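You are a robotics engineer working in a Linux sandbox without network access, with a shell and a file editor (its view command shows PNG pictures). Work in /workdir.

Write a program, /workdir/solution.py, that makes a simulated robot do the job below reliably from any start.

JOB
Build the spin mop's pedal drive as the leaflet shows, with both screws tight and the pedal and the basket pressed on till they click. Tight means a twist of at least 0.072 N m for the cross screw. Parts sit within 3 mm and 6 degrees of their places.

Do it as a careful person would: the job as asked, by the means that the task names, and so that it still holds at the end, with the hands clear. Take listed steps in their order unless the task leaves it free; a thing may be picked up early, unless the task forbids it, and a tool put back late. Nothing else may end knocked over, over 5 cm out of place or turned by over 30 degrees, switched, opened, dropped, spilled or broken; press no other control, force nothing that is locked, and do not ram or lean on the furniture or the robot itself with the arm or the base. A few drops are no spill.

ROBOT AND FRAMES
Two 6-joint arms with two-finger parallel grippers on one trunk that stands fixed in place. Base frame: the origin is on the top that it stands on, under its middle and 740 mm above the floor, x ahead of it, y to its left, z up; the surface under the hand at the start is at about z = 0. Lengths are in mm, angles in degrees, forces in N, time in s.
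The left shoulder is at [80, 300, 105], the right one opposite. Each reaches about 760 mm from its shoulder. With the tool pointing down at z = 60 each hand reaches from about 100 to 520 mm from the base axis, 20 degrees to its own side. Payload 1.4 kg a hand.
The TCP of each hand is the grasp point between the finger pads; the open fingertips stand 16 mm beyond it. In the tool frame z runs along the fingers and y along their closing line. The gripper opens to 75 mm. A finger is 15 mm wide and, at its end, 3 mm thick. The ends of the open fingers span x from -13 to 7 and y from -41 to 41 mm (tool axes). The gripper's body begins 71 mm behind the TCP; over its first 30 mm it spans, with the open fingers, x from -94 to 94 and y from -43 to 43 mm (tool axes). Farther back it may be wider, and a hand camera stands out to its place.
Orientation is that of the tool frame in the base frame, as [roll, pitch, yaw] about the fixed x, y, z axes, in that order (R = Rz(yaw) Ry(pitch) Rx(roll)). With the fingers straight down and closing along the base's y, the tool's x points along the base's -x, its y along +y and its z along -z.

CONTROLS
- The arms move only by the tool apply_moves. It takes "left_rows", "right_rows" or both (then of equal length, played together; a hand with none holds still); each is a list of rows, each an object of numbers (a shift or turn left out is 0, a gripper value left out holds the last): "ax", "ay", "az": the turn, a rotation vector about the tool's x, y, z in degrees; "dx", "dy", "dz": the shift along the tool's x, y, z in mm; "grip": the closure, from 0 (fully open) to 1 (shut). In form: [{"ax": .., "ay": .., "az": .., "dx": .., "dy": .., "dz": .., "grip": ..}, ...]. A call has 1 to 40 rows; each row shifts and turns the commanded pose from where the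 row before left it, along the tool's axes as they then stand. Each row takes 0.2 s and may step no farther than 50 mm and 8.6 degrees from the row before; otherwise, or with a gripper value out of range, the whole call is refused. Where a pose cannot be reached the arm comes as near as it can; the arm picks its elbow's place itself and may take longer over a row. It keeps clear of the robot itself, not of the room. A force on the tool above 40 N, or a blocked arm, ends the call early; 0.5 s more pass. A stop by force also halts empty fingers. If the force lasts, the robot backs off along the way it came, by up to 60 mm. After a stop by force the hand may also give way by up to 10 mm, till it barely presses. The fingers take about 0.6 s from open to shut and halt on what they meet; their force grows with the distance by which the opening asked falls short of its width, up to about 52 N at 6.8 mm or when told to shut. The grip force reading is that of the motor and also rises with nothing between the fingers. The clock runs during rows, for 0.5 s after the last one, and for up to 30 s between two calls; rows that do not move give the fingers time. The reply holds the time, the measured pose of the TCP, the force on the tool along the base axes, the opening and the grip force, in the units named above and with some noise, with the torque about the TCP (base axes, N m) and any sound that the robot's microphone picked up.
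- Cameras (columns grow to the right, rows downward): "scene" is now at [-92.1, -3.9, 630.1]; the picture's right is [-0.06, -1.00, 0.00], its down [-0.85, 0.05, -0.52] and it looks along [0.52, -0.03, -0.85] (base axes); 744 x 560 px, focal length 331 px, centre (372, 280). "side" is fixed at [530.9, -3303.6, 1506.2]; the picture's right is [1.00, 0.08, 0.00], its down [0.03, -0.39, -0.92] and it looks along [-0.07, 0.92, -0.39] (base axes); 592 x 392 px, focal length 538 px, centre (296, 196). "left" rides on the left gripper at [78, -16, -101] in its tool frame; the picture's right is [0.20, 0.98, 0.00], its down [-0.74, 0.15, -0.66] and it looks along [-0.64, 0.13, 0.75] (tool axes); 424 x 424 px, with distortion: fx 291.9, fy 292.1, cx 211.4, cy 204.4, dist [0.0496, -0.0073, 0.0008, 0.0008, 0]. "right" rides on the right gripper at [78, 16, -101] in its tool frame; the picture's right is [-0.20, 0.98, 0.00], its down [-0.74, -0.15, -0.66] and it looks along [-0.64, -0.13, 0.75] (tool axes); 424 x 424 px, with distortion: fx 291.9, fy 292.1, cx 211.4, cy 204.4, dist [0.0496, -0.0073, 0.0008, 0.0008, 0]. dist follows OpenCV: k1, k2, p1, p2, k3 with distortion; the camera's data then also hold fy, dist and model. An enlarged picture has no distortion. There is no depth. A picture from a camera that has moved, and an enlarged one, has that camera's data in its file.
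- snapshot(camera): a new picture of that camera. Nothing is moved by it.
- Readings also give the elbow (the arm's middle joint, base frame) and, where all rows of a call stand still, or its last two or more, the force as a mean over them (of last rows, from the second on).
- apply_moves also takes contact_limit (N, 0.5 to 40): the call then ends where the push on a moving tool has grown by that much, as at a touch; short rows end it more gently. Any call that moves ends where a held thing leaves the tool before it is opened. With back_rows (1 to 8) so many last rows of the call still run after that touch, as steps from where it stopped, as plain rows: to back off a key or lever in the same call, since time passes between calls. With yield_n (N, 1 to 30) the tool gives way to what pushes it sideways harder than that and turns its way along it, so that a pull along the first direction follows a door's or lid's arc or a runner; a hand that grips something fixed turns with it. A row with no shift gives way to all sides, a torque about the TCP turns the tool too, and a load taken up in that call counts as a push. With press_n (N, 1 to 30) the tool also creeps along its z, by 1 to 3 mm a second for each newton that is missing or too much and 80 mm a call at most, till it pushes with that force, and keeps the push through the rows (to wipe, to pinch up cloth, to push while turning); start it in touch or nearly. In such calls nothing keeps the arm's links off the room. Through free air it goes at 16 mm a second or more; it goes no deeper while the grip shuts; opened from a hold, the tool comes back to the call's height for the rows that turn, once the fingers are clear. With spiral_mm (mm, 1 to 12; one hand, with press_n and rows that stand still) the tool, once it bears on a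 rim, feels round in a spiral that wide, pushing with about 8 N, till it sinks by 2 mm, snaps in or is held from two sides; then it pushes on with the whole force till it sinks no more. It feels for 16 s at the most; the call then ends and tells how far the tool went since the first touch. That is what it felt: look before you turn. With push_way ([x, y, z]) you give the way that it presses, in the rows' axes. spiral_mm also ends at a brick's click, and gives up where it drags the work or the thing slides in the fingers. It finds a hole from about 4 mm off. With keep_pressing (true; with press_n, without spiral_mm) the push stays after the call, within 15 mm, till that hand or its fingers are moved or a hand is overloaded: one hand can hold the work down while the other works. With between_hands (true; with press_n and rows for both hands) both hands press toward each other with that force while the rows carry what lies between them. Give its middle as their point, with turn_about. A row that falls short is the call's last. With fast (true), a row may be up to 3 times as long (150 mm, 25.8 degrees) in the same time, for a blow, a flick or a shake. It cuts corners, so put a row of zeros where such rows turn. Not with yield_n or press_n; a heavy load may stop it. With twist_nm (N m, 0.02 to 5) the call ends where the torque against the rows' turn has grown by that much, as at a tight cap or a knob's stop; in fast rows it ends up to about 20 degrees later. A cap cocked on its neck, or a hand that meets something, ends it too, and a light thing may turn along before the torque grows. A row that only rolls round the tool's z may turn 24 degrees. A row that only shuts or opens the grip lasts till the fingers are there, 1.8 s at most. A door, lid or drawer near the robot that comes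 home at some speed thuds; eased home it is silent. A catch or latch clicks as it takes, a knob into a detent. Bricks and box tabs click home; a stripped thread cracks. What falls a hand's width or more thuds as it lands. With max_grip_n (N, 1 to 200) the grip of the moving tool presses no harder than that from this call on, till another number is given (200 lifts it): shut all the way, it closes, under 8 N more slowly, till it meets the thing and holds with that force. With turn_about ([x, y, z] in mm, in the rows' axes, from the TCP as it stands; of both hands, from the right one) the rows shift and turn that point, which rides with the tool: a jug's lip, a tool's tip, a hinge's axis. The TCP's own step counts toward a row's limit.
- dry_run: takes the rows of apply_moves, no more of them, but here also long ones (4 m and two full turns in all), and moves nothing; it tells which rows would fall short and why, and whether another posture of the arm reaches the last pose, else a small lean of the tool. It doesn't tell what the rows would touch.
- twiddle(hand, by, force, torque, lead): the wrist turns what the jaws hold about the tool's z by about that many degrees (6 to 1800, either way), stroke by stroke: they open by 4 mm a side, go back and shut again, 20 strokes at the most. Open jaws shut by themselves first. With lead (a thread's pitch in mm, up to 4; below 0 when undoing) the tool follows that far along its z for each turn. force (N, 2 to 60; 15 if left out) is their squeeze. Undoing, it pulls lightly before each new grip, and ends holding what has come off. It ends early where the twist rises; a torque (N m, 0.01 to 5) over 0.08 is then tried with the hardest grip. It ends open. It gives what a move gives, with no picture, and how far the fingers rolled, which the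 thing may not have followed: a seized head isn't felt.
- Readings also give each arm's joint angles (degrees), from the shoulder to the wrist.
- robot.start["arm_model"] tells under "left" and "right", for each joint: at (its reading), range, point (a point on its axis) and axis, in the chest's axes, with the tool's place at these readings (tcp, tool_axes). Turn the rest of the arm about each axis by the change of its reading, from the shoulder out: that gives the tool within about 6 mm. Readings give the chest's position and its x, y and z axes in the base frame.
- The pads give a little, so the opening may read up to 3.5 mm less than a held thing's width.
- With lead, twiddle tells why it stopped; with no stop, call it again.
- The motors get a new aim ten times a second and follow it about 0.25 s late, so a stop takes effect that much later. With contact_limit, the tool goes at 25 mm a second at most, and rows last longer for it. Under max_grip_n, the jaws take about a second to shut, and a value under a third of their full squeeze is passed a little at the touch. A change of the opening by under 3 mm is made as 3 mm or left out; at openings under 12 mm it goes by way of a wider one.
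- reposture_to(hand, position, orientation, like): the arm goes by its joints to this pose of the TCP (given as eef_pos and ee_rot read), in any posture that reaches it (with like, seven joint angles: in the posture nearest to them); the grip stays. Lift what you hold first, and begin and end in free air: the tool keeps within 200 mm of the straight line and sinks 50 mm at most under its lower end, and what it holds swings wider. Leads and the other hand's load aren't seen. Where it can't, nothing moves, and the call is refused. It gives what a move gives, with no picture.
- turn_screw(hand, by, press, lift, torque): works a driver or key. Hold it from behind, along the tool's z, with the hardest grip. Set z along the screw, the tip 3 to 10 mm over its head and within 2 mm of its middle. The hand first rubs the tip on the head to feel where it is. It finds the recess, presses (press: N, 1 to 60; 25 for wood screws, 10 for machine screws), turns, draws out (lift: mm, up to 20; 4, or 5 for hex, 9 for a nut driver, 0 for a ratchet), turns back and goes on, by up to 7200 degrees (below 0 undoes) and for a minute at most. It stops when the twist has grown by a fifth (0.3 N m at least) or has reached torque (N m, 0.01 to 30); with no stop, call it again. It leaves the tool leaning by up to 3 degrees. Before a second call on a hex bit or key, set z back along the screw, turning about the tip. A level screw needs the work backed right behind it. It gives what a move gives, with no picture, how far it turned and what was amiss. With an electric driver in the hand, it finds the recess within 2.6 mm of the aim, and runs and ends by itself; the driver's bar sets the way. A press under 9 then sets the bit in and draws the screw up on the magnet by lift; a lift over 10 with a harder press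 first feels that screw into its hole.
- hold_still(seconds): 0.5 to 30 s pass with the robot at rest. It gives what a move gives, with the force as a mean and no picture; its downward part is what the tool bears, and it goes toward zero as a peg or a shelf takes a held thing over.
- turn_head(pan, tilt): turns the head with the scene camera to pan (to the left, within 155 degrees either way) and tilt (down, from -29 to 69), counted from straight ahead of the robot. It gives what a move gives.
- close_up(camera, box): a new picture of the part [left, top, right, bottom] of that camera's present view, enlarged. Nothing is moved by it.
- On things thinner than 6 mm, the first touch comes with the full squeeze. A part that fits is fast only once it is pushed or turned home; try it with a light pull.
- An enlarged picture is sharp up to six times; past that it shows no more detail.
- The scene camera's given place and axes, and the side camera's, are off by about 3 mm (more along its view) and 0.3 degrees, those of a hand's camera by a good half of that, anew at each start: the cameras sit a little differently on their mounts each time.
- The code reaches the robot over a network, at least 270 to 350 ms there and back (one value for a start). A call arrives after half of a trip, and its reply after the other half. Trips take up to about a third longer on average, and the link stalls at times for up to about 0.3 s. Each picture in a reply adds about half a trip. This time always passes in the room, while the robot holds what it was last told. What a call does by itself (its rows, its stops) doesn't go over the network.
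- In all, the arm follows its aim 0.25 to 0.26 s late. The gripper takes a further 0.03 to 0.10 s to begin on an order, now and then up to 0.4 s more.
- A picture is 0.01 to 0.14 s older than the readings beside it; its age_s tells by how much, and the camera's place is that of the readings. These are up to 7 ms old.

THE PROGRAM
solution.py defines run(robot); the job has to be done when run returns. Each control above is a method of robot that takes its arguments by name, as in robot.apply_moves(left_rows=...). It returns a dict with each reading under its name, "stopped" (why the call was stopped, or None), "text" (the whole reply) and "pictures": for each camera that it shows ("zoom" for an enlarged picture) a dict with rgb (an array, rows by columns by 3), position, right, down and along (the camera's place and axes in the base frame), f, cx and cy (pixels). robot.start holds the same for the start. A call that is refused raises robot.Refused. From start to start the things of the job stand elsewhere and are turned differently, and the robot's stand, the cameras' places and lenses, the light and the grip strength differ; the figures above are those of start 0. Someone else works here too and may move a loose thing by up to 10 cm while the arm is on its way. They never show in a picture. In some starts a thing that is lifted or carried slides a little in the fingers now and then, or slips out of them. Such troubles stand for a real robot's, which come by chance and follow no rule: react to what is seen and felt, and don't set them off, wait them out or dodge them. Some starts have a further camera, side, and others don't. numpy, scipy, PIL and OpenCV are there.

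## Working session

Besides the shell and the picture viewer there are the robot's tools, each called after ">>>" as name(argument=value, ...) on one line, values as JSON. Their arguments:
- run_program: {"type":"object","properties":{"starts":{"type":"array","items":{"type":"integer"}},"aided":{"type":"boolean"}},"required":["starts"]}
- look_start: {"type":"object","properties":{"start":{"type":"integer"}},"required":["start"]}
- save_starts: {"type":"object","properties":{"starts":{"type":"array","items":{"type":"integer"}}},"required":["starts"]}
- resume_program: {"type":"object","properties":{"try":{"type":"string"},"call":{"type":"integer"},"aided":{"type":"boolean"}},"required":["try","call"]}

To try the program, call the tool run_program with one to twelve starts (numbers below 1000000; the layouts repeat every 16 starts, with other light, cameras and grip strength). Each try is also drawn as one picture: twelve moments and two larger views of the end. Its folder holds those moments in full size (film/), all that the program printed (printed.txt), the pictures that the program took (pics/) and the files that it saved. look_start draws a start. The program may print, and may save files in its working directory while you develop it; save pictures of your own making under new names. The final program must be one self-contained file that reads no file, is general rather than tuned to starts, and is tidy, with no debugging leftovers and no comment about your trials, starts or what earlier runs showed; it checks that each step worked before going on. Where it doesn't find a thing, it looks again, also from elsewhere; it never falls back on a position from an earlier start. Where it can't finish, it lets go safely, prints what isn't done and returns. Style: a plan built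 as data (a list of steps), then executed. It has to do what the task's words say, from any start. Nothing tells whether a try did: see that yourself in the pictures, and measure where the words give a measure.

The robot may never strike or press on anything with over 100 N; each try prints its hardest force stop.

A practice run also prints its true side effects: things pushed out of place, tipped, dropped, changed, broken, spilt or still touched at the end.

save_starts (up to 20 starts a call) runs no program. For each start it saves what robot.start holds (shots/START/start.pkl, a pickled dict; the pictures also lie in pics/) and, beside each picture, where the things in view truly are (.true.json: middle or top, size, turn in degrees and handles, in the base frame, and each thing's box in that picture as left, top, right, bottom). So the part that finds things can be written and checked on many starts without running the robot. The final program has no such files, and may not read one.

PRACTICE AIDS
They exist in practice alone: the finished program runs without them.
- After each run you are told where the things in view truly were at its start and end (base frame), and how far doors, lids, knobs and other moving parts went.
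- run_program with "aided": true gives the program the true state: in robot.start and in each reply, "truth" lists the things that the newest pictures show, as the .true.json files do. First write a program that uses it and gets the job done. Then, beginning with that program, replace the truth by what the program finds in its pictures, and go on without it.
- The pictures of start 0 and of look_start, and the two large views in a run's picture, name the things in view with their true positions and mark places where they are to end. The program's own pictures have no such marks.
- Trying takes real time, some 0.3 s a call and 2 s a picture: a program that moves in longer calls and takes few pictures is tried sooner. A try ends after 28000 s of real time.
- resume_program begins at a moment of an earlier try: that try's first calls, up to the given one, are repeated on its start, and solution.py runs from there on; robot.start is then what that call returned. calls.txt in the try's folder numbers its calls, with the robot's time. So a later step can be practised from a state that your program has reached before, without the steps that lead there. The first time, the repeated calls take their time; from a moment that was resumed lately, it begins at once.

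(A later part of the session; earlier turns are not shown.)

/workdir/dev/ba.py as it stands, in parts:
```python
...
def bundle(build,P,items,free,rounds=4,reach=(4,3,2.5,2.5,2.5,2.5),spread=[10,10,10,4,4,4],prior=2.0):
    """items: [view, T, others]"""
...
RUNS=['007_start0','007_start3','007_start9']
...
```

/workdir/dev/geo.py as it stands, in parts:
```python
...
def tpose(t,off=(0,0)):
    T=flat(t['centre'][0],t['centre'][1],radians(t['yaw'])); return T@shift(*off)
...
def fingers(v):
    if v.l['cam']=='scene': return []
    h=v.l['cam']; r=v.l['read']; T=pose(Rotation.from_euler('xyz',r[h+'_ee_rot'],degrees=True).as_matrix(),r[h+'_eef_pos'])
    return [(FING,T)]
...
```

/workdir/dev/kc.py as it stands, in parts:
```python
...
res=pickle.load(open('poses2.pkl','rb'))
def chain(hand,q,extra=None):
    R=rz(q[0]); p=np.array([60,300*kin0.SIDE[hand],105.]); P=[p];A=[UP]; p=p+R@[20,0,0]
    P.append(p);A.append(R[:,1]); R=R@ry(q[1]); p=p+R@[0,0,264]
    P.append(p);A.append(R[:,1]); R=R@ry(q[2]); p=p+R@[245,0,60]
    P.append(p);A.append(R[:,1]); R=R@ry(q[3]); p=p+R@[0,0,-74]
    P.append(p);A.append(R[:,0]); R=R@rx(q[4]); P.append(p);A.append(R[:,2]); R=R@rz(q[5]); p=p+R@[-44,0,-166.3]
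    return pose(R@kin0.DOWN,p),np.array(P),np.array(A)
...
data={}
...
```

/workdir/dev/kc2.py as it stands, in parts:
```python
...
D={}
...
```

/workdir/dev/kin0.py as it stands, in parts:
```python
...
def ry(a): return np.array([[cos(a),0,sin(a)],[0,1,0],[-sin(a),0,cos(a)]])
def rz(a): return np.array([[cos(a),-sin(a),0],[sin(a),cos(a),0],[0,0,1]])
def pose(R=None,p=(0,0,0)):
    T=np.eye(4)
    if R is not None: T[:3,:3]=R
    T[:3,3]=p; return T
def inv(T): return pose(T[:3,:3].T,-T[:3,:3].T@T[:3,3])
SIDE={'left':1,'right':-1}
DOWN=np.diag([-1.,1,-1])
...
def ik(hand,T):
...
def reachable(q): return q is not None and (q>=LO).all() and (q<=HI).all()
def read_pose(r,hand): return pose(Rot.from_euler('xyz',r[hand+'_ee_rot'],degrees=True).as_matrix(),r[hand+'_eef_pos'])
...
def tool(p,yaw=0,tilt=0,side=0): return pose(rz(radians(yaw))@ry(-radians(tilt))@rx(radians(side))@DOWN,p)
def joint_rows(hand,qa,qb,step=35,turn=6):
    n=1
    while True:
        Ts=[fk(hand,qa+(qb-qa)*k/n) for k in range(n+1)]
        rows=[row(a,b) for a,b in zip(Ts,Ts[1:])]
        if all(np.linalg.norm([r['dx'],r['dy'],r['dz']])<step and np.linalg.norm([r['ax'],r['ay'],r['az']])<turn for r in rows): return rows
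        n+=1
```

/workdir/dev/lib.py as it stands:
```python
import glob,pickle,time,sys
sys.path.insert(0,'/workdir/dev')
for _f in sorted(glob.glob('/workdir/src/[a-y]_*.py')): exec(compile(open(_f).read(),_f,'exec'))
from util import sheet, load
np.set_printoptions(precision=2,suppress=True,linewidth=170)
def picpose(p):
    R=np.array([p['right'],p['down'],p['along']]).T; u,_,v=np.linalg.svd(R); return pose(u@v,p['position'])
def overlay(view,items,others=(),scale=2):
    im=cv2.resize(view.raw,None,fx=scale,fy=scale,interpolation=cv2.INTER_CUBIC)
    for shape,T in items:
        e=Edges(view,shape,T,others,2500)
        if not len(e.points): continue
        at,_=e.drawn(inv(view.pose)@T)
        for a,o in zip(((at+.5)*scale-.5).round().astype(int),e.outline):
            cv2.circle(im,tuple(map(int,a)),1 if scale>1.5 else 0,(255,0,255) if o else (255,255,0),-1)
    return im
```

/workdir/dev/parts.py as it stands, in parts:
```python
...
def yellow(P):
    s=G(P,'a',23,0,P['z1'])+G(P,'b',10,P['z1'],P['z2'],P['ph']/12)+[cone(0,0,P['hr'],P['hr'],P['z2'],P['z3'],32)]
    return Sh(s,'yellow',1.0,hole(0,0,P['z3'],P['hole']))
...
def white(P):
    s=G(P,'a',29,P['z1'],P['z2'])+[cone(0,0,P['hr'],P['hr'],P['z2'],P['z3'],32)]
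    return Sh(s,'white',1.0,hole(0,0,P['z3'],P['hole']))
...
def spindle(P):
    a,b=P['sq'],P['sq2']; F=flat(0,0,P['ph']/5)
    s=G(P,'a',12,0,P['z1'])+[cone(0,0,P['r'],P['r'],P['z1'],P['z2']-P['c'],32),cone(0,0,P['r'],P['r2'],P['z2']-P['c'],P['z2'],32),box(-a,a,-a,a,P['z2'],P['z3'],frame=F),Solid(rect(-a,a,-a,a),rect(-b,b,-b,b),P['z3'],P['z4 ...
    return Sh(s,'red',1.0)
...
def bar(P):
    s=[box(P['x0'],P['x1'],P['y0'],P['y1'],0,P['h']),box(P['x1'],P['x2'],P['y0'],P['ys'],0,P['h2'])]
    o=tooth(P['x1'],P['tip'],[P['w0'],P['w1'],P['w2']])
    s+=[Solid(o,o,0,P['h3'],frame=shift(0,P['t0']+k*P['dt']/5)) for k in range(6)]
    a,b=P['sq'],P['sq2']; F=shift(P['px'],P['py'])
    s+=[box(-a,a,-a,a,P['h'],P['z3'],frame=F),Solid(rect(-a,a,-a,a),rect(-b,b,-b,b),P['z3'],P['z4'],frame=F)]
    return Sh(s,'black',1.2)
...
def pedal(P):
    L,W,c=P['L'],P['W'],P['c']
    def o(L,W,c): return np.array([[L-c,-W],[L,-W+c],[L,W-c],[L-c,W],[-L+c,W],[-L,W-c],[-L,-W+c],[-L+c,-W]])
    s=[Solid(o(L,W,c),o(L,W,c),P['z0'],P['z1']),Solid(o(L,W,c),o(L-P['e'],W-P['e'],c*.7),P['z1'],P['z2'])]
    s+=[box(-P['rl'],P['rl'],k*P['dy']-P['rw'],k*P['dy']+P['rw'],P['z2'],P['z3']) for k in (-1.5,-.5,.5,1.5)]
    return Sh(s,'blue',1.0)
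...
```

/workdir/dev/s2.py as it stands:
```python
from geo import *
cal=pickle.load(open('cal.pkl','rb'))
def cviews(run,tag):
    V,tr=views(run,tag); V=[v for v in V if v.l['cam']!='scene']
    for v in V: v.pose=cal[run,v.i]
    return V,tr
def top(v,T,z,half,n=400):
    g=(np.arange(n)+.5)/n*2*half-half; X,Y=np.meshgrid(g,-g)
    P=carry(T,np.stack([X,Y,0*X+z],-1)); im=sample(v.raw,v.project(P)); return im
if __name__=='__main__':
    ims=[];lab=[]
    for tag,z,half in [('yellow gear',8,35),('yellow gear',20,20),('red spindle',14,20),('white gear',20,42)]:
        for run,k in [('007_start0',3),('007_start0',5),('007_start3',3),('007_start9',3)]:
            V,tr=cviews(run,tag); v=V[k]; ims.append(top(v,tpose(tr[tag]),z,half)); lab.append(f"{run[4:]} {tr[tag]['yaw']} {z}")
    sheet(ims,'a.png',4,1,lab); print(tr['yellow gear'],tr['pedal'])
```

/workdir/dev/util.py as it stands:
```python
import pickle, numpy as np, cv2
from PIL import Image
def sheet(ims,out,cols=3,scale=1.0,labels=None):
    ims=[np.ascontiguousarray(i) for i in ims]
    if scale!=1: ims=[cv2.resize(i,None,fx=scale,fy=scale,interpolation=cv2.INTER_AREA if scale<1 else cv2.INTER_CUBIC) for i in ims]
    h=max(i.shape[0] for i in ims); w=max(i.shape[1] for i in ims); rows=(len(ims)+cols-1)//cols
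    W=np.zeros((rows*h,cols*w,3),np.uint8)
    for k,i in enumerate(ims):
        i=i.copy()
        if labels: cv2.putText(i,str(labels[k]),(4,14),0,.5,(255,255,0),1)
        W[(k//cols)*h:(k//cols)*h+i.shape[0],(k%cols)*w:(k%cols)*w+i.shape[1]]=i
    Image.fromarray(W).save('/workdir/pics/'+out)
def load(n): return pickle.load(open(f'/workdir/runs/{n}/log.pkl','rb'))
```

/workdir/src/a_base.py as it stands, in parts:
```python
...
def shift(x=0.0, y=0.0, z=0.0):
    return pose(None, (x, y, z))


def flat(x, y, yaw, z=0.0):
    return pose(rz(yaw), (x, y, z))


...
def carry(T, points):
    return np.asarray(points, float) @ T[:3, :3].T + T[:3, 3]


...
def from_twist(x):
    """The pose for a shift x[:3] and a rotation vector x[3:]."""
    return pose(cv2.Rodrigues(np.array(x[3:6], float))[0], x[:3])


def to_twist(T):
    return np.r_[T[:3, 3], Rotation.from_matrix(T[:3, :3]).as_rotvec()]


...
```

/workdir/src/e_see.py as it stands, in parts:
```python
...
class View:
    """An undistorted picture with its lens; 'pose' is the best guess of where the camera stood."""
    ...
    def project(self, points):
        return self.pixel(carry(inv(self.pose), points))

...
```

```bash
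cd /workdir/dev; sed -i 's/^for PR,m in .*$//' kc2.py; cat > cal.py <<'E'
from kc2 import *
out={}
def cam(h,M,y,q,lag):
    B=shift(60,300*kin0.SIDE[h],0); B=B@from_twist(np.r_[y[18:21],radians(y[21:23]),0])@inv(B)
    return B@chain(h,q+radians(y[:6]+y[12:18]*np.tanh(degrees(lag)/.15)))[0]@M@from_twist(np.r_[y[6:9],radians(y[9:12])])
for run in D:
    n=23
    def resid(x):
        o=[]
        for k,h,M,q,g,lag,loc,T0 in D[run]:
            a=['left','right'].index(h); y=x[12+a*n:12+(a+1)*n]
            O=T0@flat(x[3*k],x[3*k+1],radians(x[3*k+2]))
            e=to_twist(inv(O)@cam(h,M,y,q,lag)@loc); o.append(np.r_[e[:3]/.5,degrees(e[3:])/.15]*(1 if k<2 else .4))
        o=np.ravel(o); o=o/(1+o**2/4)**.25
        return np.r_[o,x/np.r_[[.3]*12,([3]*6+[2,2,2,.2,.2,.2]+[.2]*6+[10,6,4,.6,.6])*2]]
    s=least_squares(resid,np.zeros(12+2*n))
    for i,l in enumerate(load(run)):
        h=l['cam']
        if h=='scene': continue
        a=['left','right'].index(h); M=data[run,h][0]; y=s.x[12+a*n:12+(a+1)*n]
        q=kin0.ik(h,picpose(l['pic'])@inv(M)); out[run,i]=cam(h,M,y,q,q-l['cmd'][h]); out[run,h]=(M,y)
pickle.dump(out,open('cal.pkl','wb'))
E
python3 cal.py >/dev/null; sed -i "s/G(P,'a',23/G(P,'a',22/; s/G(P,'a',29/G(P,'a',28/" parts.py
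cat > parts2.py <<'E'
from parts import *
import sys
old=pickle.load(open('parts.pkl','rb'))
W=dict(aw0=2.04,aw1=1.79,aw2=.65)
yellow.P.update(z1=10,z2=20,z3=29,hr=7.8,ar=24.4,at=29.9,br=9.4,bt=14.9,bw0=2,bw1=1.8,bw2=.6,**W)
white.P.update(z1=11,z2=20,z3=29,hr=7.8,ar=31.9,at=37.4,**W)
spindle.P=old['red spindle']; bar.P=old['toothed bar']
for k in ['ar','at','aw0','aw1','aw2','z1','r','z2','sq','sq2','z3','z4']: spindle.P[k]*=1.025
spindle.P.update(c=1,z2=48.5,r2=5.3)
pedal.P.update(z0=1.5,z1=12,z2=14.5,e=2)
def start2(v,S,T0,yaws,o):
    c=[fit([v],S,T0@flat(0,0,radians(a)),[2,2,1,.3,.3,4],3,o) for a in yaws]; f=max(c,key=lambda f:f.agreement)
    return fit([v],S,f.pose,[2,2,2,.3,.3,2],1.5,o)
ims=[];lab=[];res={}
for tag,b,yaws,fix in [('yellow gear',yellow,[0,4,-4,8],['at']),('white gear',white,[0,3,-3,6],['at','z2']),('red spindle',spindle,[-15],['at','c']),('toothed bar',bar,[0],['y0','y1','x0']),('pedal',pedal,[0],['L','z3','c','e'])]:
    P=b.P
    for rep in range(2):
        S=b(P); items=[]
        for run in RUNS:
            V,tr=cviews(run,tag); T0=tpose(tr[tag])
            for v in V[1::2]:
                o=fingers(v); f=start2(v,S,T0,yaws,o); items.append([v,f.pose,o]); v.T0=T0
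        P=bundle(b,P,items,[k for k in P if k not in fix],4,reach=(6,5,4,3) if rep<1 else (3,3,2.5,2.5),spread=[2,2,2,.2,.2,2],prior=1) 
    S=b(P); res[tag]=P
    for k,(v,T,o) in enumerate(items):
        f=fit([v],S,T,[3,3,3,1,1,2],1,o); x=to_twist(inv(v.T0)@f.pose); res[v.run,v.i]=inv(v.pose)@f.pose
        print('   ',v.run[4:],v.l['cam'],round(f.agreement,2),(f.pose-v.T0)[:3,3],degrees(x[3:]))
        if k%3==0: ims.append(overlay(v,[(S,f.pose)],[],1)); lab.append(v.run[4:])
sheet(ims,'a.png',5,.9,lab); pickle.dump(res,open('parts2.pkl','wb'))
E
time python3 parts2.py | awk '/^views/{l=$0;n++; if(n%2==0)print l; next}{print}'
```

```text
views 9 agree 0.97 ar=24.68 aw0=2.17 aw1=1.81 aw2=0.71 br=9.70 bt=14.82 bw0=2.11 bw1=1.82 bw2=0.73 z1=9.99 z2=21.09 z3=28.99 hr=8.11 hole=3.28 ph=0.01
    start0 right 0.99 [1.14 0.35 0.24] [0.06 0.17 0.34]
    start0 right 0.95 [ 0.63  0.12 -0.25] [-0.49 -0.35  0.33]
    start0 right 0.95 [ 1.54 -0.2  -0.33] [ 0.14 -0.09  0.3 ]
    start3 right 0.97 [ 1.71  0.1  -0.86] [0.26 0.2  0.16]
    start3 right 0.96 [ 2.03 -1.11 -0.83] [-0.02  0.07 -0.1 ]
    start3 right 0.97 [ 1.7  -0.14 -1.  ] [0.11 0.14 0.08]
    start9 right 0.97 [ 2.29  1.08 -1.15] [ 0.09 -0.04  0.62]
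    start9 right 0.97 [ 2.81 -0.17 -1.1 ] [-0.32  0.04  0.61]
    start9 right 0.93 [ 1.5  -0.22 -0.15] [-0.01 -0.07  0.62]
views 9 agree 0.86 ar=32.18 aw0=2.19 aw1=1.79 aw2=0.68 z1=11.90 z3=29.18 hr=8.09 hole=4.24
    start0 left 0.85 [-0.29  0.11  0.09] [ 0.38 -0.05 -6.15]
    start0 left 0.84 [-0.69  1.27 -0.12] [ 0.29  0.13 -5.81]
    start0 left 0.94 [-1.97  0.45  0.47] [0.06 0.07 7.05]
    start3 left 0.83 [-1.04 -0.82 -0.21] [ 0.15  0.27 -5.86]
    start3 left 0.85 [ 0.22  0.36 -0.19] [ 0.15  0.11 -5.65]
    start3 left 0.87 [-1.56  0.51  0.51] [0.42 0.55 7.29]
    start9 left 0.9 [-0.95 -0.04 -0.81] [ 0.4  -0.22 -6.22]
    start9 left 0.83 [ 0.22 -0.17 -0.43] [ 0.26 -0.19  6.99]
    start9 left 0.87 [-1.6   0.29  0.13] [ 0.4  -0.34  7.01]
views 9 agree 0.95 ar=12.10 aw0=2.09 aw1=1.83 aw2=0.66 z1=9.91 r=6.39 r2=4.63 z2=46.97 sq=4.19 sq2=2.80 z3=62.47 z4=63.94 ph=1.31
    start0 right 0.99 [ 1.09 -0.49  0.97] [  0.33  -0.28 -14.98]
    start0 right 0.96 [ 1.01 -1.09  0.91] [  0.18   0.04 -15.23]
    start0 right 0.97 [ 1.05 -0.75  0.86] [  0.15  -0.09 -15.25]
    start3 right 0.97 [ 2.12 -0.2   0.25] [  0.04   0.   -14.85]
    start3 right 0.82 [ 1.95 -0.87 -0.04] [ -0.1    0.   -14.52]
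    start3 right 0.92 [ 1.61 -0.09  0.46] [ -0.06   0.1  -14.52]
    start9 right 0.99 [ 2.53 -0.74  0.47] [  0.18   0.06 -14.68]
    start9 right 0.98 [ 2.91 -0.46  0.89] [  0.09   0.14 -14.59]
    start9 right 0.99 [2.61 0.76 0.95] [  0.06   0.1  -14.56]
views 9 agree 0.93 x1=2.41 x2=8.23 ys=-0.57 h=9.53 h2=9.83 h3=8.91 tip=8.09 w0=1.87 w1=1.97 w2=0.54 t0=10.25 dt=39.23 sq=3.93 sq2=3.58 px=-0.25 py=-41.95 z3=16.21(±0.5) z4=18.23
    start0 left 0.97 [-0.39  2.11  4.21] [-0.78 -0.71  0.14]
    start0 left 0.94 [-2.21  0.26  0.51] [1.19 0.6  0.34]
    start0 left 0.99 [-1.83  1.13  1.55] [ 0.31 -2.1   0.09]
    start3 left 0.86 [-0.38 -0.58 -0.89] [-0.18  0.77  0.13]
    start3 left 0.82 [-0.66 -0.37  0.11] [ 0.05 -1.33 -0.14]
    start3 left 0.94 [-0.91 -0.63  0.36] [ 0.32 -0.72 -0.08]
    start9 left 0.95 [0.29 0.9  1.16] [ 0.08  0.93 -0.03]
    start9 left 0.99 [-0.71  0.93 -0.44] [0.85 1.31 0.17]
    start9 left 0.89 [-0.03  1.04  1.22] [-0.1  -1.39  0.15]
views 3 agree 0.58 W=15.79 z0=4.46(±0.5) z1=10.85(±0.6) z2=16.43(±0.5) rl=20.64(±1.0) dy=6.06(±1.0) rw=1.25(±1.0)
    start0 right 0.43 [ 1.59 -0.08  2.33] [-0.94  1.32 -1.11]
    start0 right 0.57 [-1.27 -0.84  4.16] [ 0.33  0.92 -0.11]
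    start0 right 0.6 [  3.17   5.2  -11.26] [-1.31 -0.68 -0.5 ]
    start3 right 0.36 [-0.53  2.64 10.51] [ 0.02 -1.18  0.12]
    start3 right 0.41 [ 0.73  3.25 14.83] [-1.04 -0.14 -0.2 ]
    start3 right 0.58 [-2.35 -1.09 -3.38] [-0.93 -1.31 -0.14]
real	0m33.765s
user	0m35.641s
sys	0m0.252s
```

View /workdir/pics/a.png

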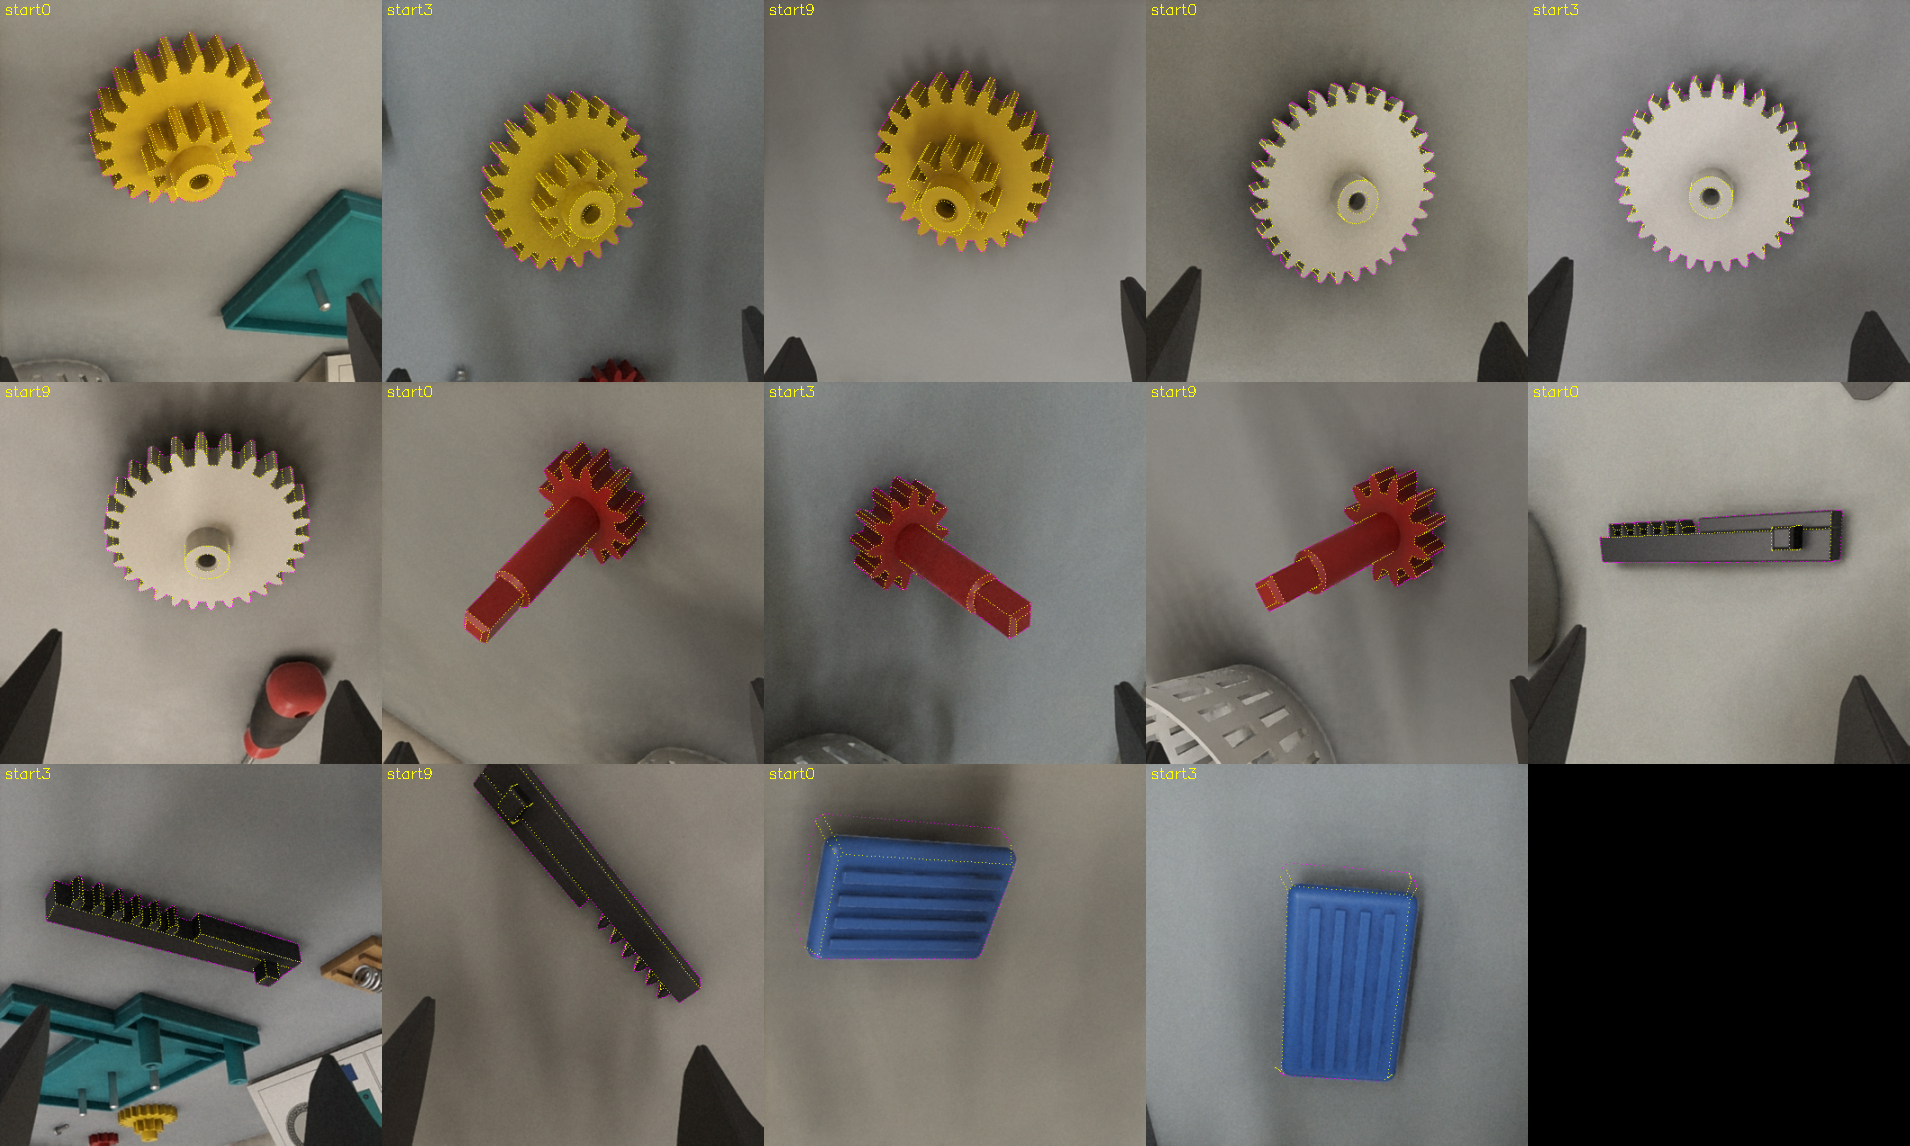

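```bash
cd /workdir/dev; cat > s4.py <<'E'
from lib import *
from PIL import Image
fs=sorted(glob.glob('/workdir/runs/003_start3/pics/*zoom.png'))
ims=[np.array(Image.open(f).convert('RGB')) for f in fs]
sheet(ims,'a.png',4,.66,[f[-12:-9] for f in fs])
E
python3 s4.py
```

```text
(no output)
```

View /workdir/pics/a.png

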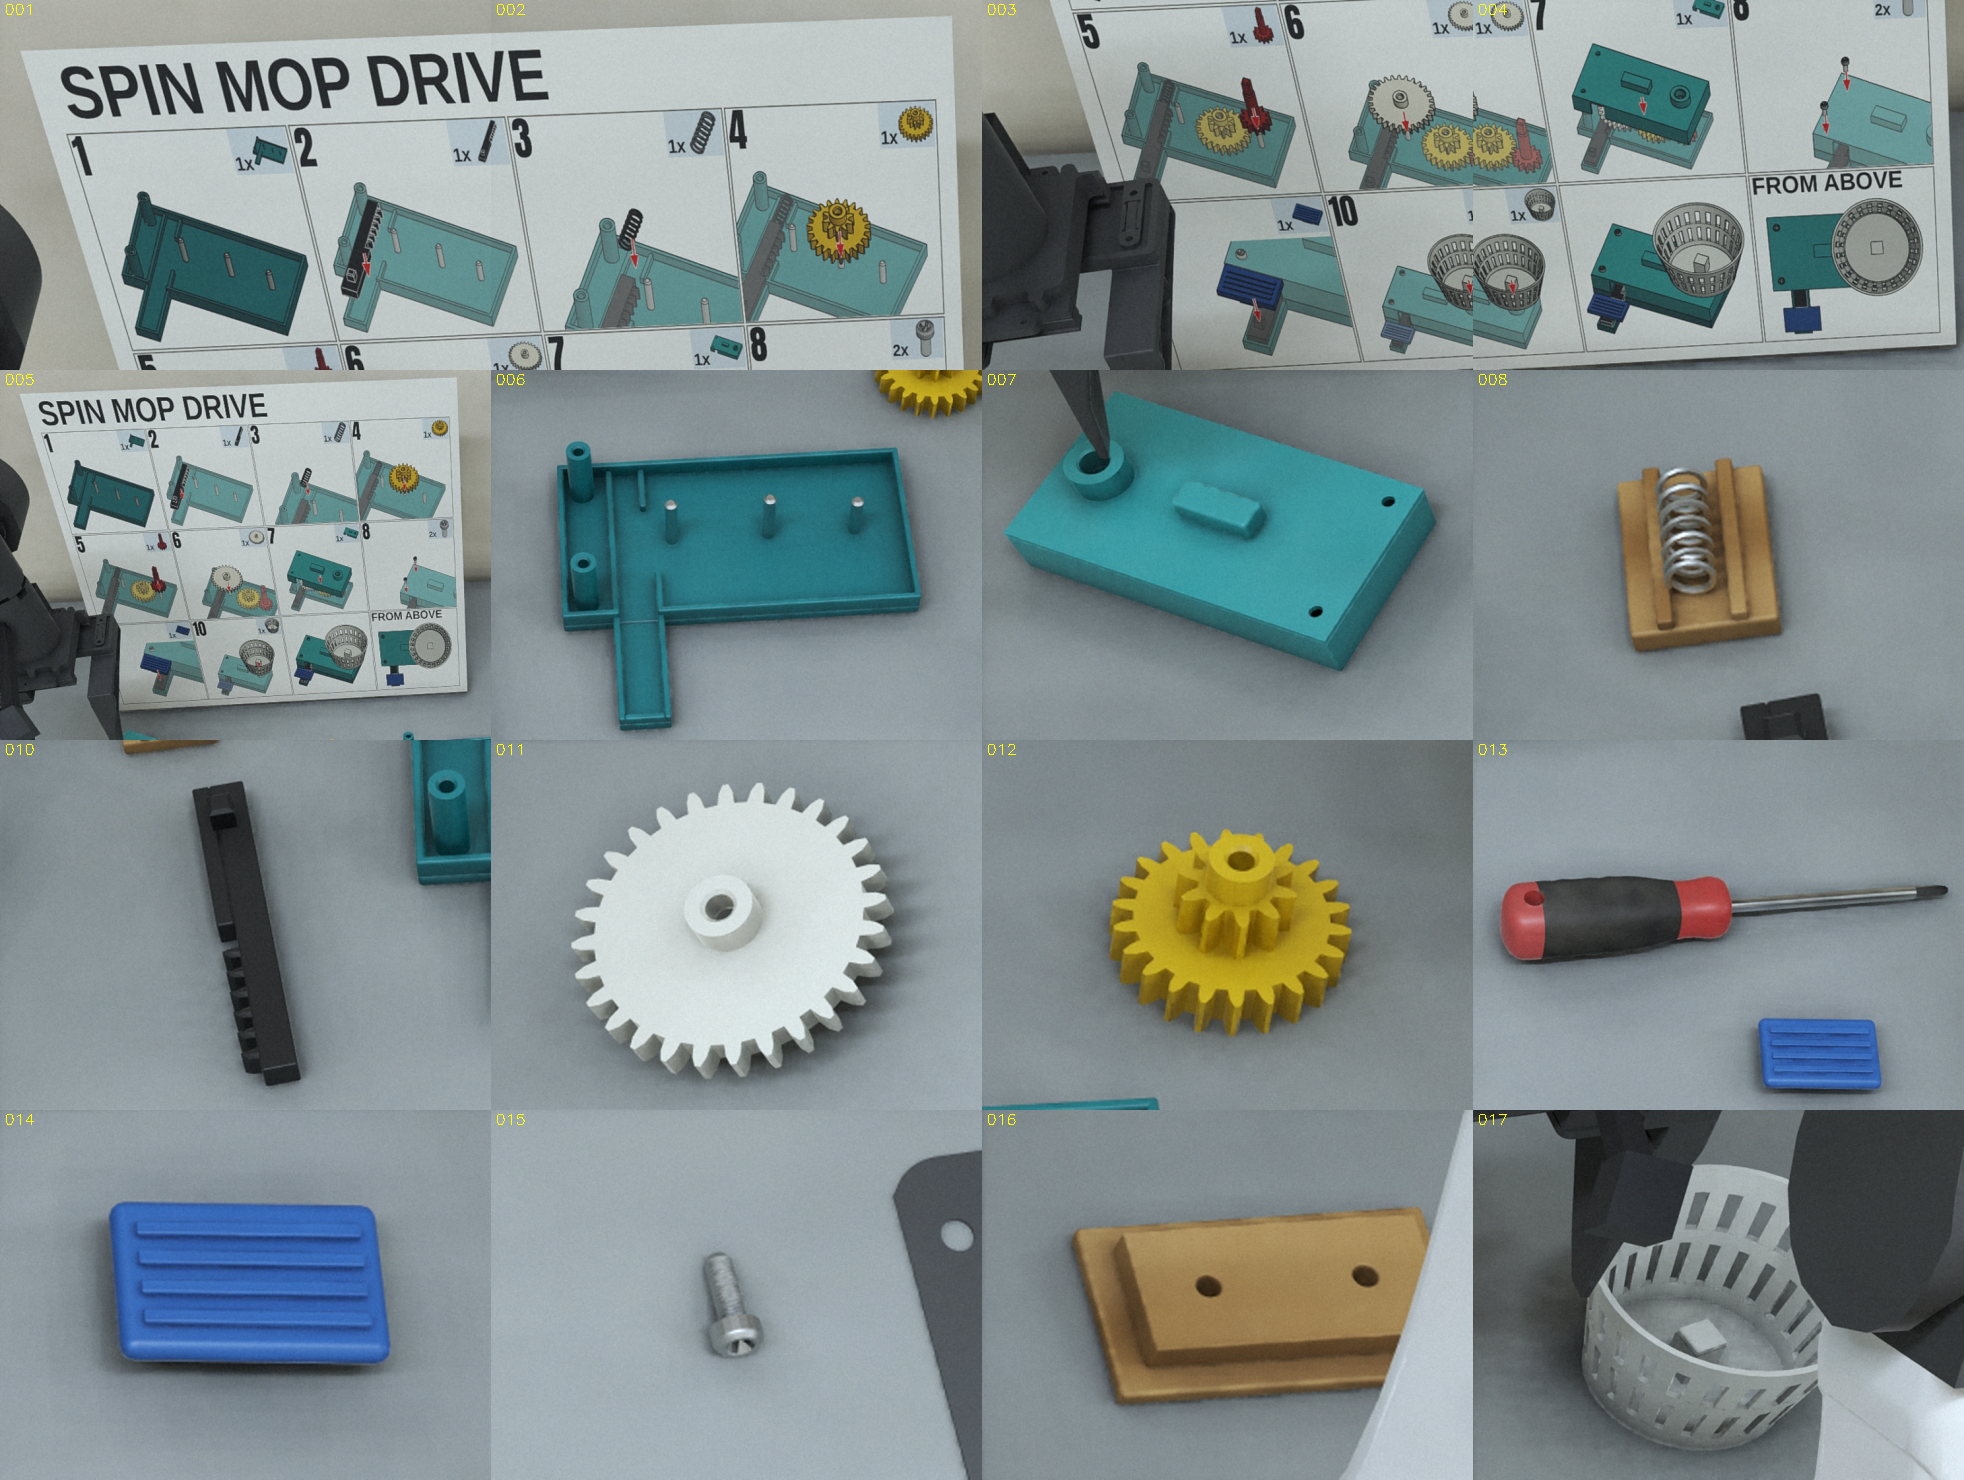

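```bash
cd /workdir/dev; cat > s5.py <<'E'
from s2 import *
import kin0
ims=[];lab=[]
L=load('007_start9')
for l in L:
    if l['tag']=='gripper':
        v=View(l['pic'],picpose(l['pic'])); im=np.clip(v.raw.astype(float)*1.6,0,255).astype(np.uint8)
        M,y=cal['007_start9','right']; T=kin0.read_pose(l['read'],'right')
        from kc import chain
        q=kin0.ik('right',T); B=shift(60,-300,0); B=B@from_twist(np.r_[y[18:21],radians(y[21:23]),0])@inv(B); T=B@chain('right',q+radians(y[:6]))[0]
        for b,c in [((-13,7,-41,41,16,16),(255,0,0)),((-94,94,-43,43,-101,-71),(255,255,0))]:
            for e in box(*b[:5],b[5]+.01).edges:
                p=v.project(carry(T,e[:2])).astype(int); cv2.line(im,tuple(map(int,p[0])),tuple(map(int,p[1])),c,1)
        ims.append(im)
for l in L:
    if l['tag'] in('fingers',): ims.append(np.clip(l['pic']['rgb'].astype(float)*1.6,0,255).astype(np.uint8))
sheet(ims,'a.png',3,.9)
E
python3 s5.py >/dev/null; python3 - <<'E'
import json,glob,numpy as np
for s in range(16):
    t={}
    sc=[]
    for f in glob.glob(f'/workdir/shots/{s}/pics/*.true.json'):
        d=json.load(open(f)); d=d if isinstance(d,list) else d.get('things',d)
        for x in d:
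            t[x['name']]=x
            if 'cross screw' in x['name'] and 'driver' not in x['name']: sc.append((tuple(x['centre']),x['tilt']))
    h=t['gear housing']; a=np.radians(h['yaw']); R=np.array([[np.cos(a),-np.sin(a)],[np.sin(a),np.cos(a)]])
    o=[]
    for p in [(-74,34),(-74,-34),(-50,-87),(60,2)]:
        w=h['centre'][:2]+R@(np.array(p)+[0,29]); o.append('%d/%d'%(np.hypot(w[0]-60,w[1]-300),np.hypot(w[0]-60,w[1]+300)))
    print(s,h['centre'][:2],h['yaw'],o,set(sc))
E
```

```text
0 [406.0, -62.0] -104.0 ['523/517', '460/475', '425/425', '560/400'] {((181.0, -196.0, 3.0), 80)}
1 [405.0, 246.0] 23.0 ['253/627', '292/583', '345/572', '388/712'] {((210.0, -94.0, 3.0), 80)}
2 [366.0, -124.0] -88.0 ['505/444', '460/389', '449/332', '590/358'] {((492.0, -178.0, 3.0), 80)}
3 [374.0, -93.0] -94.0 ['500/471', '447/421', '427/368', '568/370'] {((441.0, -287.0, 3.0), 80), ((73.0, -166.0, 3.0), 80)}
4 [462.0, -36.0] 173.0 ['620/505', '585/542', '539/556', '493/415'] set()
5 [368.0, -69.0] -92.0 ['477/480', '424/431', '404/378', '546/377'] {((556.0, -143.0, 3.0), 80)}
6 [352.0, -212.0] -111.0 ['599/400', '541/351', '512/299', '651/300'] {((106.0, -517.0, 3.0), 80)}
7 [406.0, -89.0] 114.0 ['577/339', '592/407', '587/459', '454/387'] {((361.0, -447.0, 3.0), 80)}
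8 [343.0, 15.0] -87.0 ['400/520', '346/475', '325/424', '467/407'] set()
9 [382.0, -54.0] 180.0 ['575/436', '527/468', '475/480', '465/338'] {((385.0, -395.0, 3.0), 80)}
10 [384.0, -29.0] -83.0 ['451/516', '402/462', '387/407', '528/421'] set()
11 [374.0, -174.0] 92.0 ['605/258', '635/325', '641/381', '501/336'] set()
12 [358.0, 29.0] -86.0 ['404/540', '349/494', '326/443', '467/429'] set()
13 [346.0, -95.0] -97.0 ['486/448', '432/402', '411/351', '553/340'] set()
14 [354.0, 35.0] 3.0 ['299/449', '351/393', '408/369', '421/510'] {((245.0, -260.0, 3.0), 80)}
15 [352.0, -5.0] 175.0 ['519/425', '477/469', '428/491', '402/353'] set()
```

View /workdir/pics/a.png

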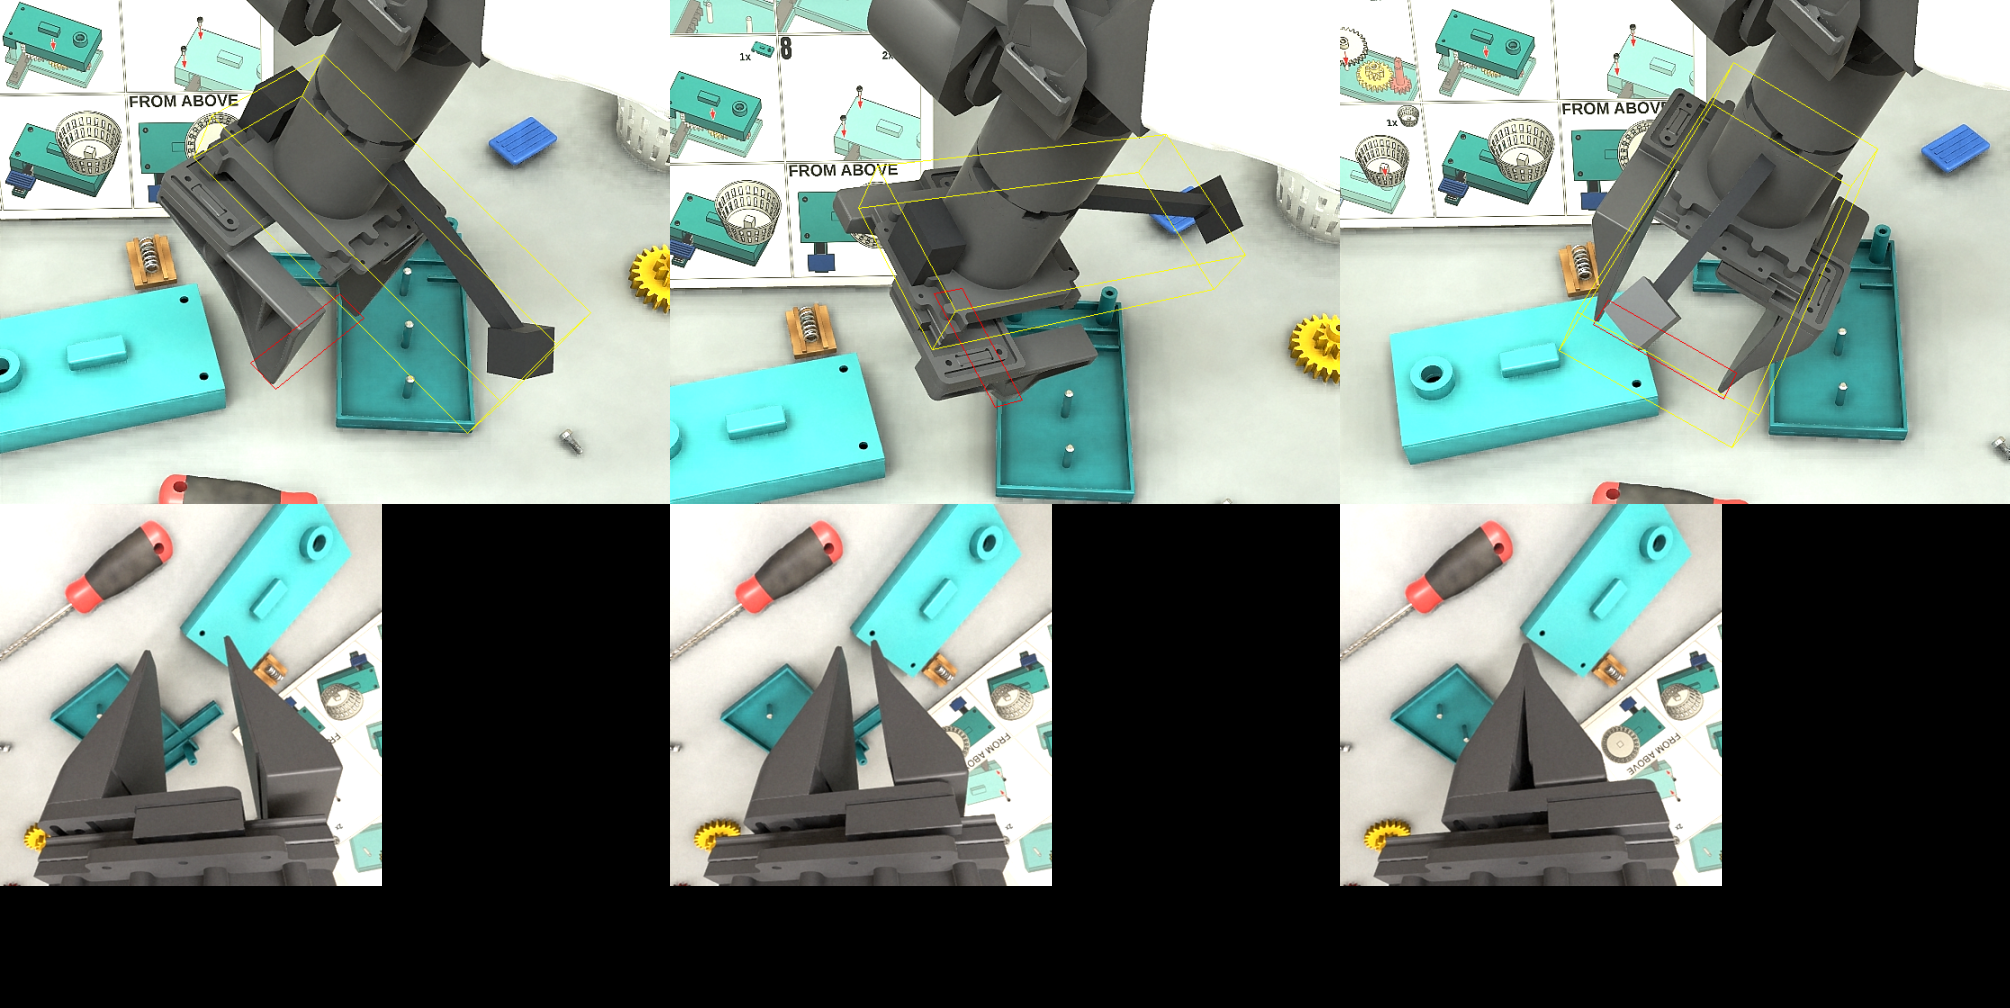

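```bash
cd /workdir/dev; cat > e3.py <<'E'
def run(robot):
    log=[]
    try: run2(robot,log)
    finally: pickle.dump(log,open('log.pkl','wb'))
def run2(robot,log):
    cmd={}; last={}
    def keep(r): last.update({k:v for k,v in r.items() if k not in('pictures','truth','text')}); return r
    for h in SIDE:
        T=tool([330,300*SIDE[h],170],0,15)
        r=robot.reposture_to(hand=h,position=T[:3,3].tolist(),orientation=Rot.from_matrix(T[:3,:3]).as_euler('xyz',degrees=True).tolist())
        cmd[h]=ik(h,T)
    def go(h,q,**k):
        rows=joint_rows(h,cmd[h],q)
        for i in range(0,len(rows),38):
            r=keep(robot.apply_moves(**{h+'_rows':rows[i:i+38]+[{}]},**k))
            if r['stopped']: print(r['stopped'])
        cmd[h]=q
    def shot(cam,box,tag):
        p=robot.close_up(camera=cam,box=[float(b) for b in box])['pictures']['zoom']
        log.append(dict(tag=tag,cam=cam,pic=p,read=dict(last),cmd=dict(cmd),box=box))
    # right hand stands in the middle, left camera looks at it from the side
    Tr=tool([300,-10,170],0,0); 
    R=rz(radians(-90))@ry(-radians(35))@DOWN
    for roll,g in [(0,0.5),(0,1.0),(60,0.5),(90,0.6),(150,0.5)]:
        Tr=tool([280,-40,165],roll,0); q=ik('right',Tr); print(roll,reachable(q))
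        if not reachable(q): continue
        go('right',q); keep(robot.apply_moves(right_rows=[{'grip':g},{},{}]))
        if roll==0 and g==.5:
            ql=ik('left',pose(R,[280,110,150])); print(degrees(ql)); go('left',ql)
        shot('left',[0,0,424,424],'side')
        p=log[-1]['pic']; d=Tr[:3,3]+[0,0,10]-np.array(p['position']); u=np.array([p['cx'],p['cy']])+p['f']*np.array([d@p['right'],d@p['down']])/(d@p['along'])
        u=np.clip(u,60,364); shot('left',[u[0]-60,u[1]-60,u[0]+60,u[1]+60],'side zoom')
        shot('right',[0,0,424,424],'own')
    go('left',radians([25,-25,45,-50,0,0]))
    # touch the table
    h='right'
    def show(s):
        print(s,last['t'],last[h+'_eef_pos'],last[h+'_ee_rot'],last[h+'_contact_force'],last.get(h+'_mean force'),last['stopped'])
    keep(robot.apply_moves(right_rows=[{'grip':1},{},{}]))
    go(h,ik(h,tool([270,-170,150],20,0)))
    for tilt in (0,30,-30):
        T=tool([270,-170,45],30,tilt); go(h,ik(h,T)); show('above')
        d=T[:3,:3].T@[0,0,-2.]
        keep(robot.apply_moves(right_rows=[dict(dx=d[0],dy=d[1],dz=d[2])]*22,contact_limit=6)); show('touch')
        keep(robot.apply_moves(right_rows=[{},{},{}])); show('still')
        keep(robot.apply_moves(right_rows=[dict(dx=-10*d[0],dy=-10*d[1],dz=-10*d[2]),{}])); show('up20')
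        r=keep(robot.reposture_to(hand=h,position=T[:3,3].tolist(),orientation=Rot.from_matrix(T[:3,:3]).as_euler('xyz',degrees=True).tolist())); show('reposture')
        for k in range(12):
            keep(robot.apply_moves(right_rows=[dict(dx=d[0]*(9 if k==0 else 1),dy=d[1]*(9 if k==0 else 1),dz=d[2]*(9 if k==0 else 1)),{},{}])); print('  ',45-18-2*k,last[h+'_eef_pos'],last.get(h+'_mean force'))
        cmd[h]=ik(h,pose(T[:3,:3],T[:3,3]-[0,0,40])); go(h,ik(h,T))
E
cat kin0.py e3.py > ../solution.py
```

```text
(no output)
```

>>> run_program(starts=[3])

```text
start 3: the program ran to its end; ended at 109 s after 64 calls; force stops 0; side effects: none; picture: runs/008_start3/film.png
truly, at the start (base frame, mm): gear housing middle [374.0, -93.0, 18.0], turned -94.0 degrees; toothed bar middle [350.0, 52.0, 10.0], turned 95.0 degrees; return spring middle [454.0, 73.0, 12.0], turned 91.0 degrees; yellow gear middle [500.0, -215.0, 15.0], turned 138.0 degrees; red spindle middle [507.0, -321.0, 32.0], turned -177.0 degrees; white gear middle [200.0, 168.0, 15.0], turned 46.0 degrees; gear cover middle [424.0, 239.0, 19.0], turned 61.0 degrees; cross screw middle [73.0, -166.0, 3.0], turned -58.0 degrees; cross screw middle [441.0, -287.0, 3.0], turned 13.0 degrees; spin basket middle [441.0, -433.0, 31.0], turned 105.0 degrees; pedal middle [157.0, -206.0, 8.0], turned -99.0 degrees; screw block middle [242.0, -360.0, 6.0], turned -94.0 degrees; cross screwdriver middle [235.0, -185.0, 15.0], turned -91.0 degrees; spring rest middle [454.0, 72.0, 5.0], turned -89.0 degrees; leaflet middle [641.0, 99.0, 133.0], turned -94.0 degrees
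truly, at the end (base frame, mm): gear housing middle [374.0, -93.0, 18.0], turned -94.0 degrees; toothed bar middle [350.0, 52.0, 10.0], turned 95.0 degrees; return spring middle [454.0, 73.0, 12.0], turned 91.0 degrees; yellow gear middle [500.0, -215.0, 15.0], turned 138.0 degrees; white gear middle [200.0, 168.0, 15.0], turned 46.0 degrees; gear cover middle [424.0, 239.0, 19.0], turned 61.0 degrees; cross screw middle [73.0, -166.0, 3.0], turned -58.0 degrees; spin basket middle [441.0, -433.0, 31.0], turned 105.0 degrees; pedal middle [157.0, -206.0, 8.0], turned -99.0 degrees; cross screwdriver middle [235.0, -185.0, 15.0], turned -91.0 degrees; spring rest middle [454.0, 72.0, 5.0], turned -89.0 degrees
7, 0.54, 7.78]
   5 [271.5, -169.4, 16.2] [2.26, 1.66, 9.64]
above 51.9 [269.3, -169.8, 45.6] [179.7, 29.8, -150.2] [1.7, 1.0, -0.4] [2.26, 1.66, 9.64] None
touch 56.6 [269.8, -169.3, 13.9] [179.8, 30.3, -150.3] [-0.7, 0.0, 0.1] [2.26, 1.66, 9.64] stopped in row 19 (right hand): the force on the tool changed by as much as was asked; the commanded pose now lies on the row's line, as far along as the tool got
still 58.0 [269.8, -169.3, 13.9] [179.8, 30.3, -150.3] [-0.3, 0.4, 1.1] [-0.34, 0.01, 0.81] None
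up20 59.2 [267.8, -170.9, 29.3] [179.8, 29.7, -150.3] [0.0, 1.2, -2.1] [-0.34, 0.01, 0.81] None
reposture 60.3 [268.6, -169.9, 41.6] [179.9, 29.7, -150.1] [0.6, -0.7, -2.4] [-0.34, 0.01, 0.81] None
   27 [270.8, -168.7, 29.2] [-0.47, -0.22, 1.61]
   25 [271.2, -168.7, 27.3] [-0.73, 0.08, 1.73]
   23 [270.6, -168.7, 26.0] [-0.42, 0.18, 1.51]
   21 [269.9, -169.1, 23.7] [0.14, -0.11, 1.99]
   19 [270.1, -169.2, 22.2] [-0.26, 0.01, 2.0]
   17 [270.6, -169.1, 19.9] [-0.61, 0.85, 2.23]
   15 [270.2, -169.3, 18.6] [-0.34, 0.07, 2.17]
   13 [269.4, -169.6, 16.1] [-0.46, 0.1, 2.13]
   11 [269.9, -169.9, 13.8] [-1.64, 0.28, 4.11]
   9 [269.9, -169.9, 13.8] [-2.23, 0.48, 4.97]
   7 [269.9, -169.8, 13.7] [-3.36, -0.57, 8.5]
   5 [269.8, -169.6, 13.7] [-3.85, -2.5, 9.77]
above 82.0 [269.8, -170.6, 46.2] [-179.5, -29.5, -150.1] [-0.4, 0.3, 0.0] [-3.85, -2.5, 9.77] None
touch 86.4 [270.6, -169.9, 24.1] [-179.6, -29.7, -150.1] [0.4, 0.2, 0.3] [-3.85, -2.5, 9.77] stopped in row 18 (right hand): the force on the tool changed by as much as was asked; the commanded pose now lies on the row's line, as far along as the tool got
still 87.8 [270.5, -170.2, 24.2] [-179.6, -29.8, -150.0] [-1.9, -0.9, -0.4] [-1.98, -0.89, 0.48] None
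up20 89.0 [268.2, -171.4, 37.7] [-179.6, -31.0, -150.0] [0.2, -0.4, -2.0] [-1.98, -0.89, 0.48] None
reposture 90.1 [269.3, -170.7, 40.0] [-179.6, -30.9, -150.0] [0.0, -1.1, -1.9] [-1.98, -0.89, 0.48] None
   27 [271.2, -169.8, 30.4] [-0.14, 0.21, 2.08]
   25 [271.2, -169.6, 28.3] [-0.26, 0.24, 1.57]
   23 [271.5, -169.1, 27.1] [-0.42, 0.17, 1.44]
   21 [270.7, -169.8, 24.6] [0.76, 0.06, 1.23]
   19 [271.2, -169.2, 23.3] [0.06, -0.02, 1.6]
   17 [271.1, -168.9, 22.8] [0.4, 0.32, 4.22]
   15 [271.1, -168.9, 22.8] [0.19, 0.45, 4.49]
   13 [271.2, -169.1, 22.7] [0.2, 0.21, 4.5]
   11 [271.3, -169.2, 22.6] [0.5, 0.36, 5.19]
   9 [271.2, -169.0, 22.6] [1.19, 0.56, 6.76]
   7 [271.2, -169.2, 22.5] [2.51, 1.89, 7.76]
   5 [271.1, -169.0, 22.4] [1.19, 0.62, 8.45]
```

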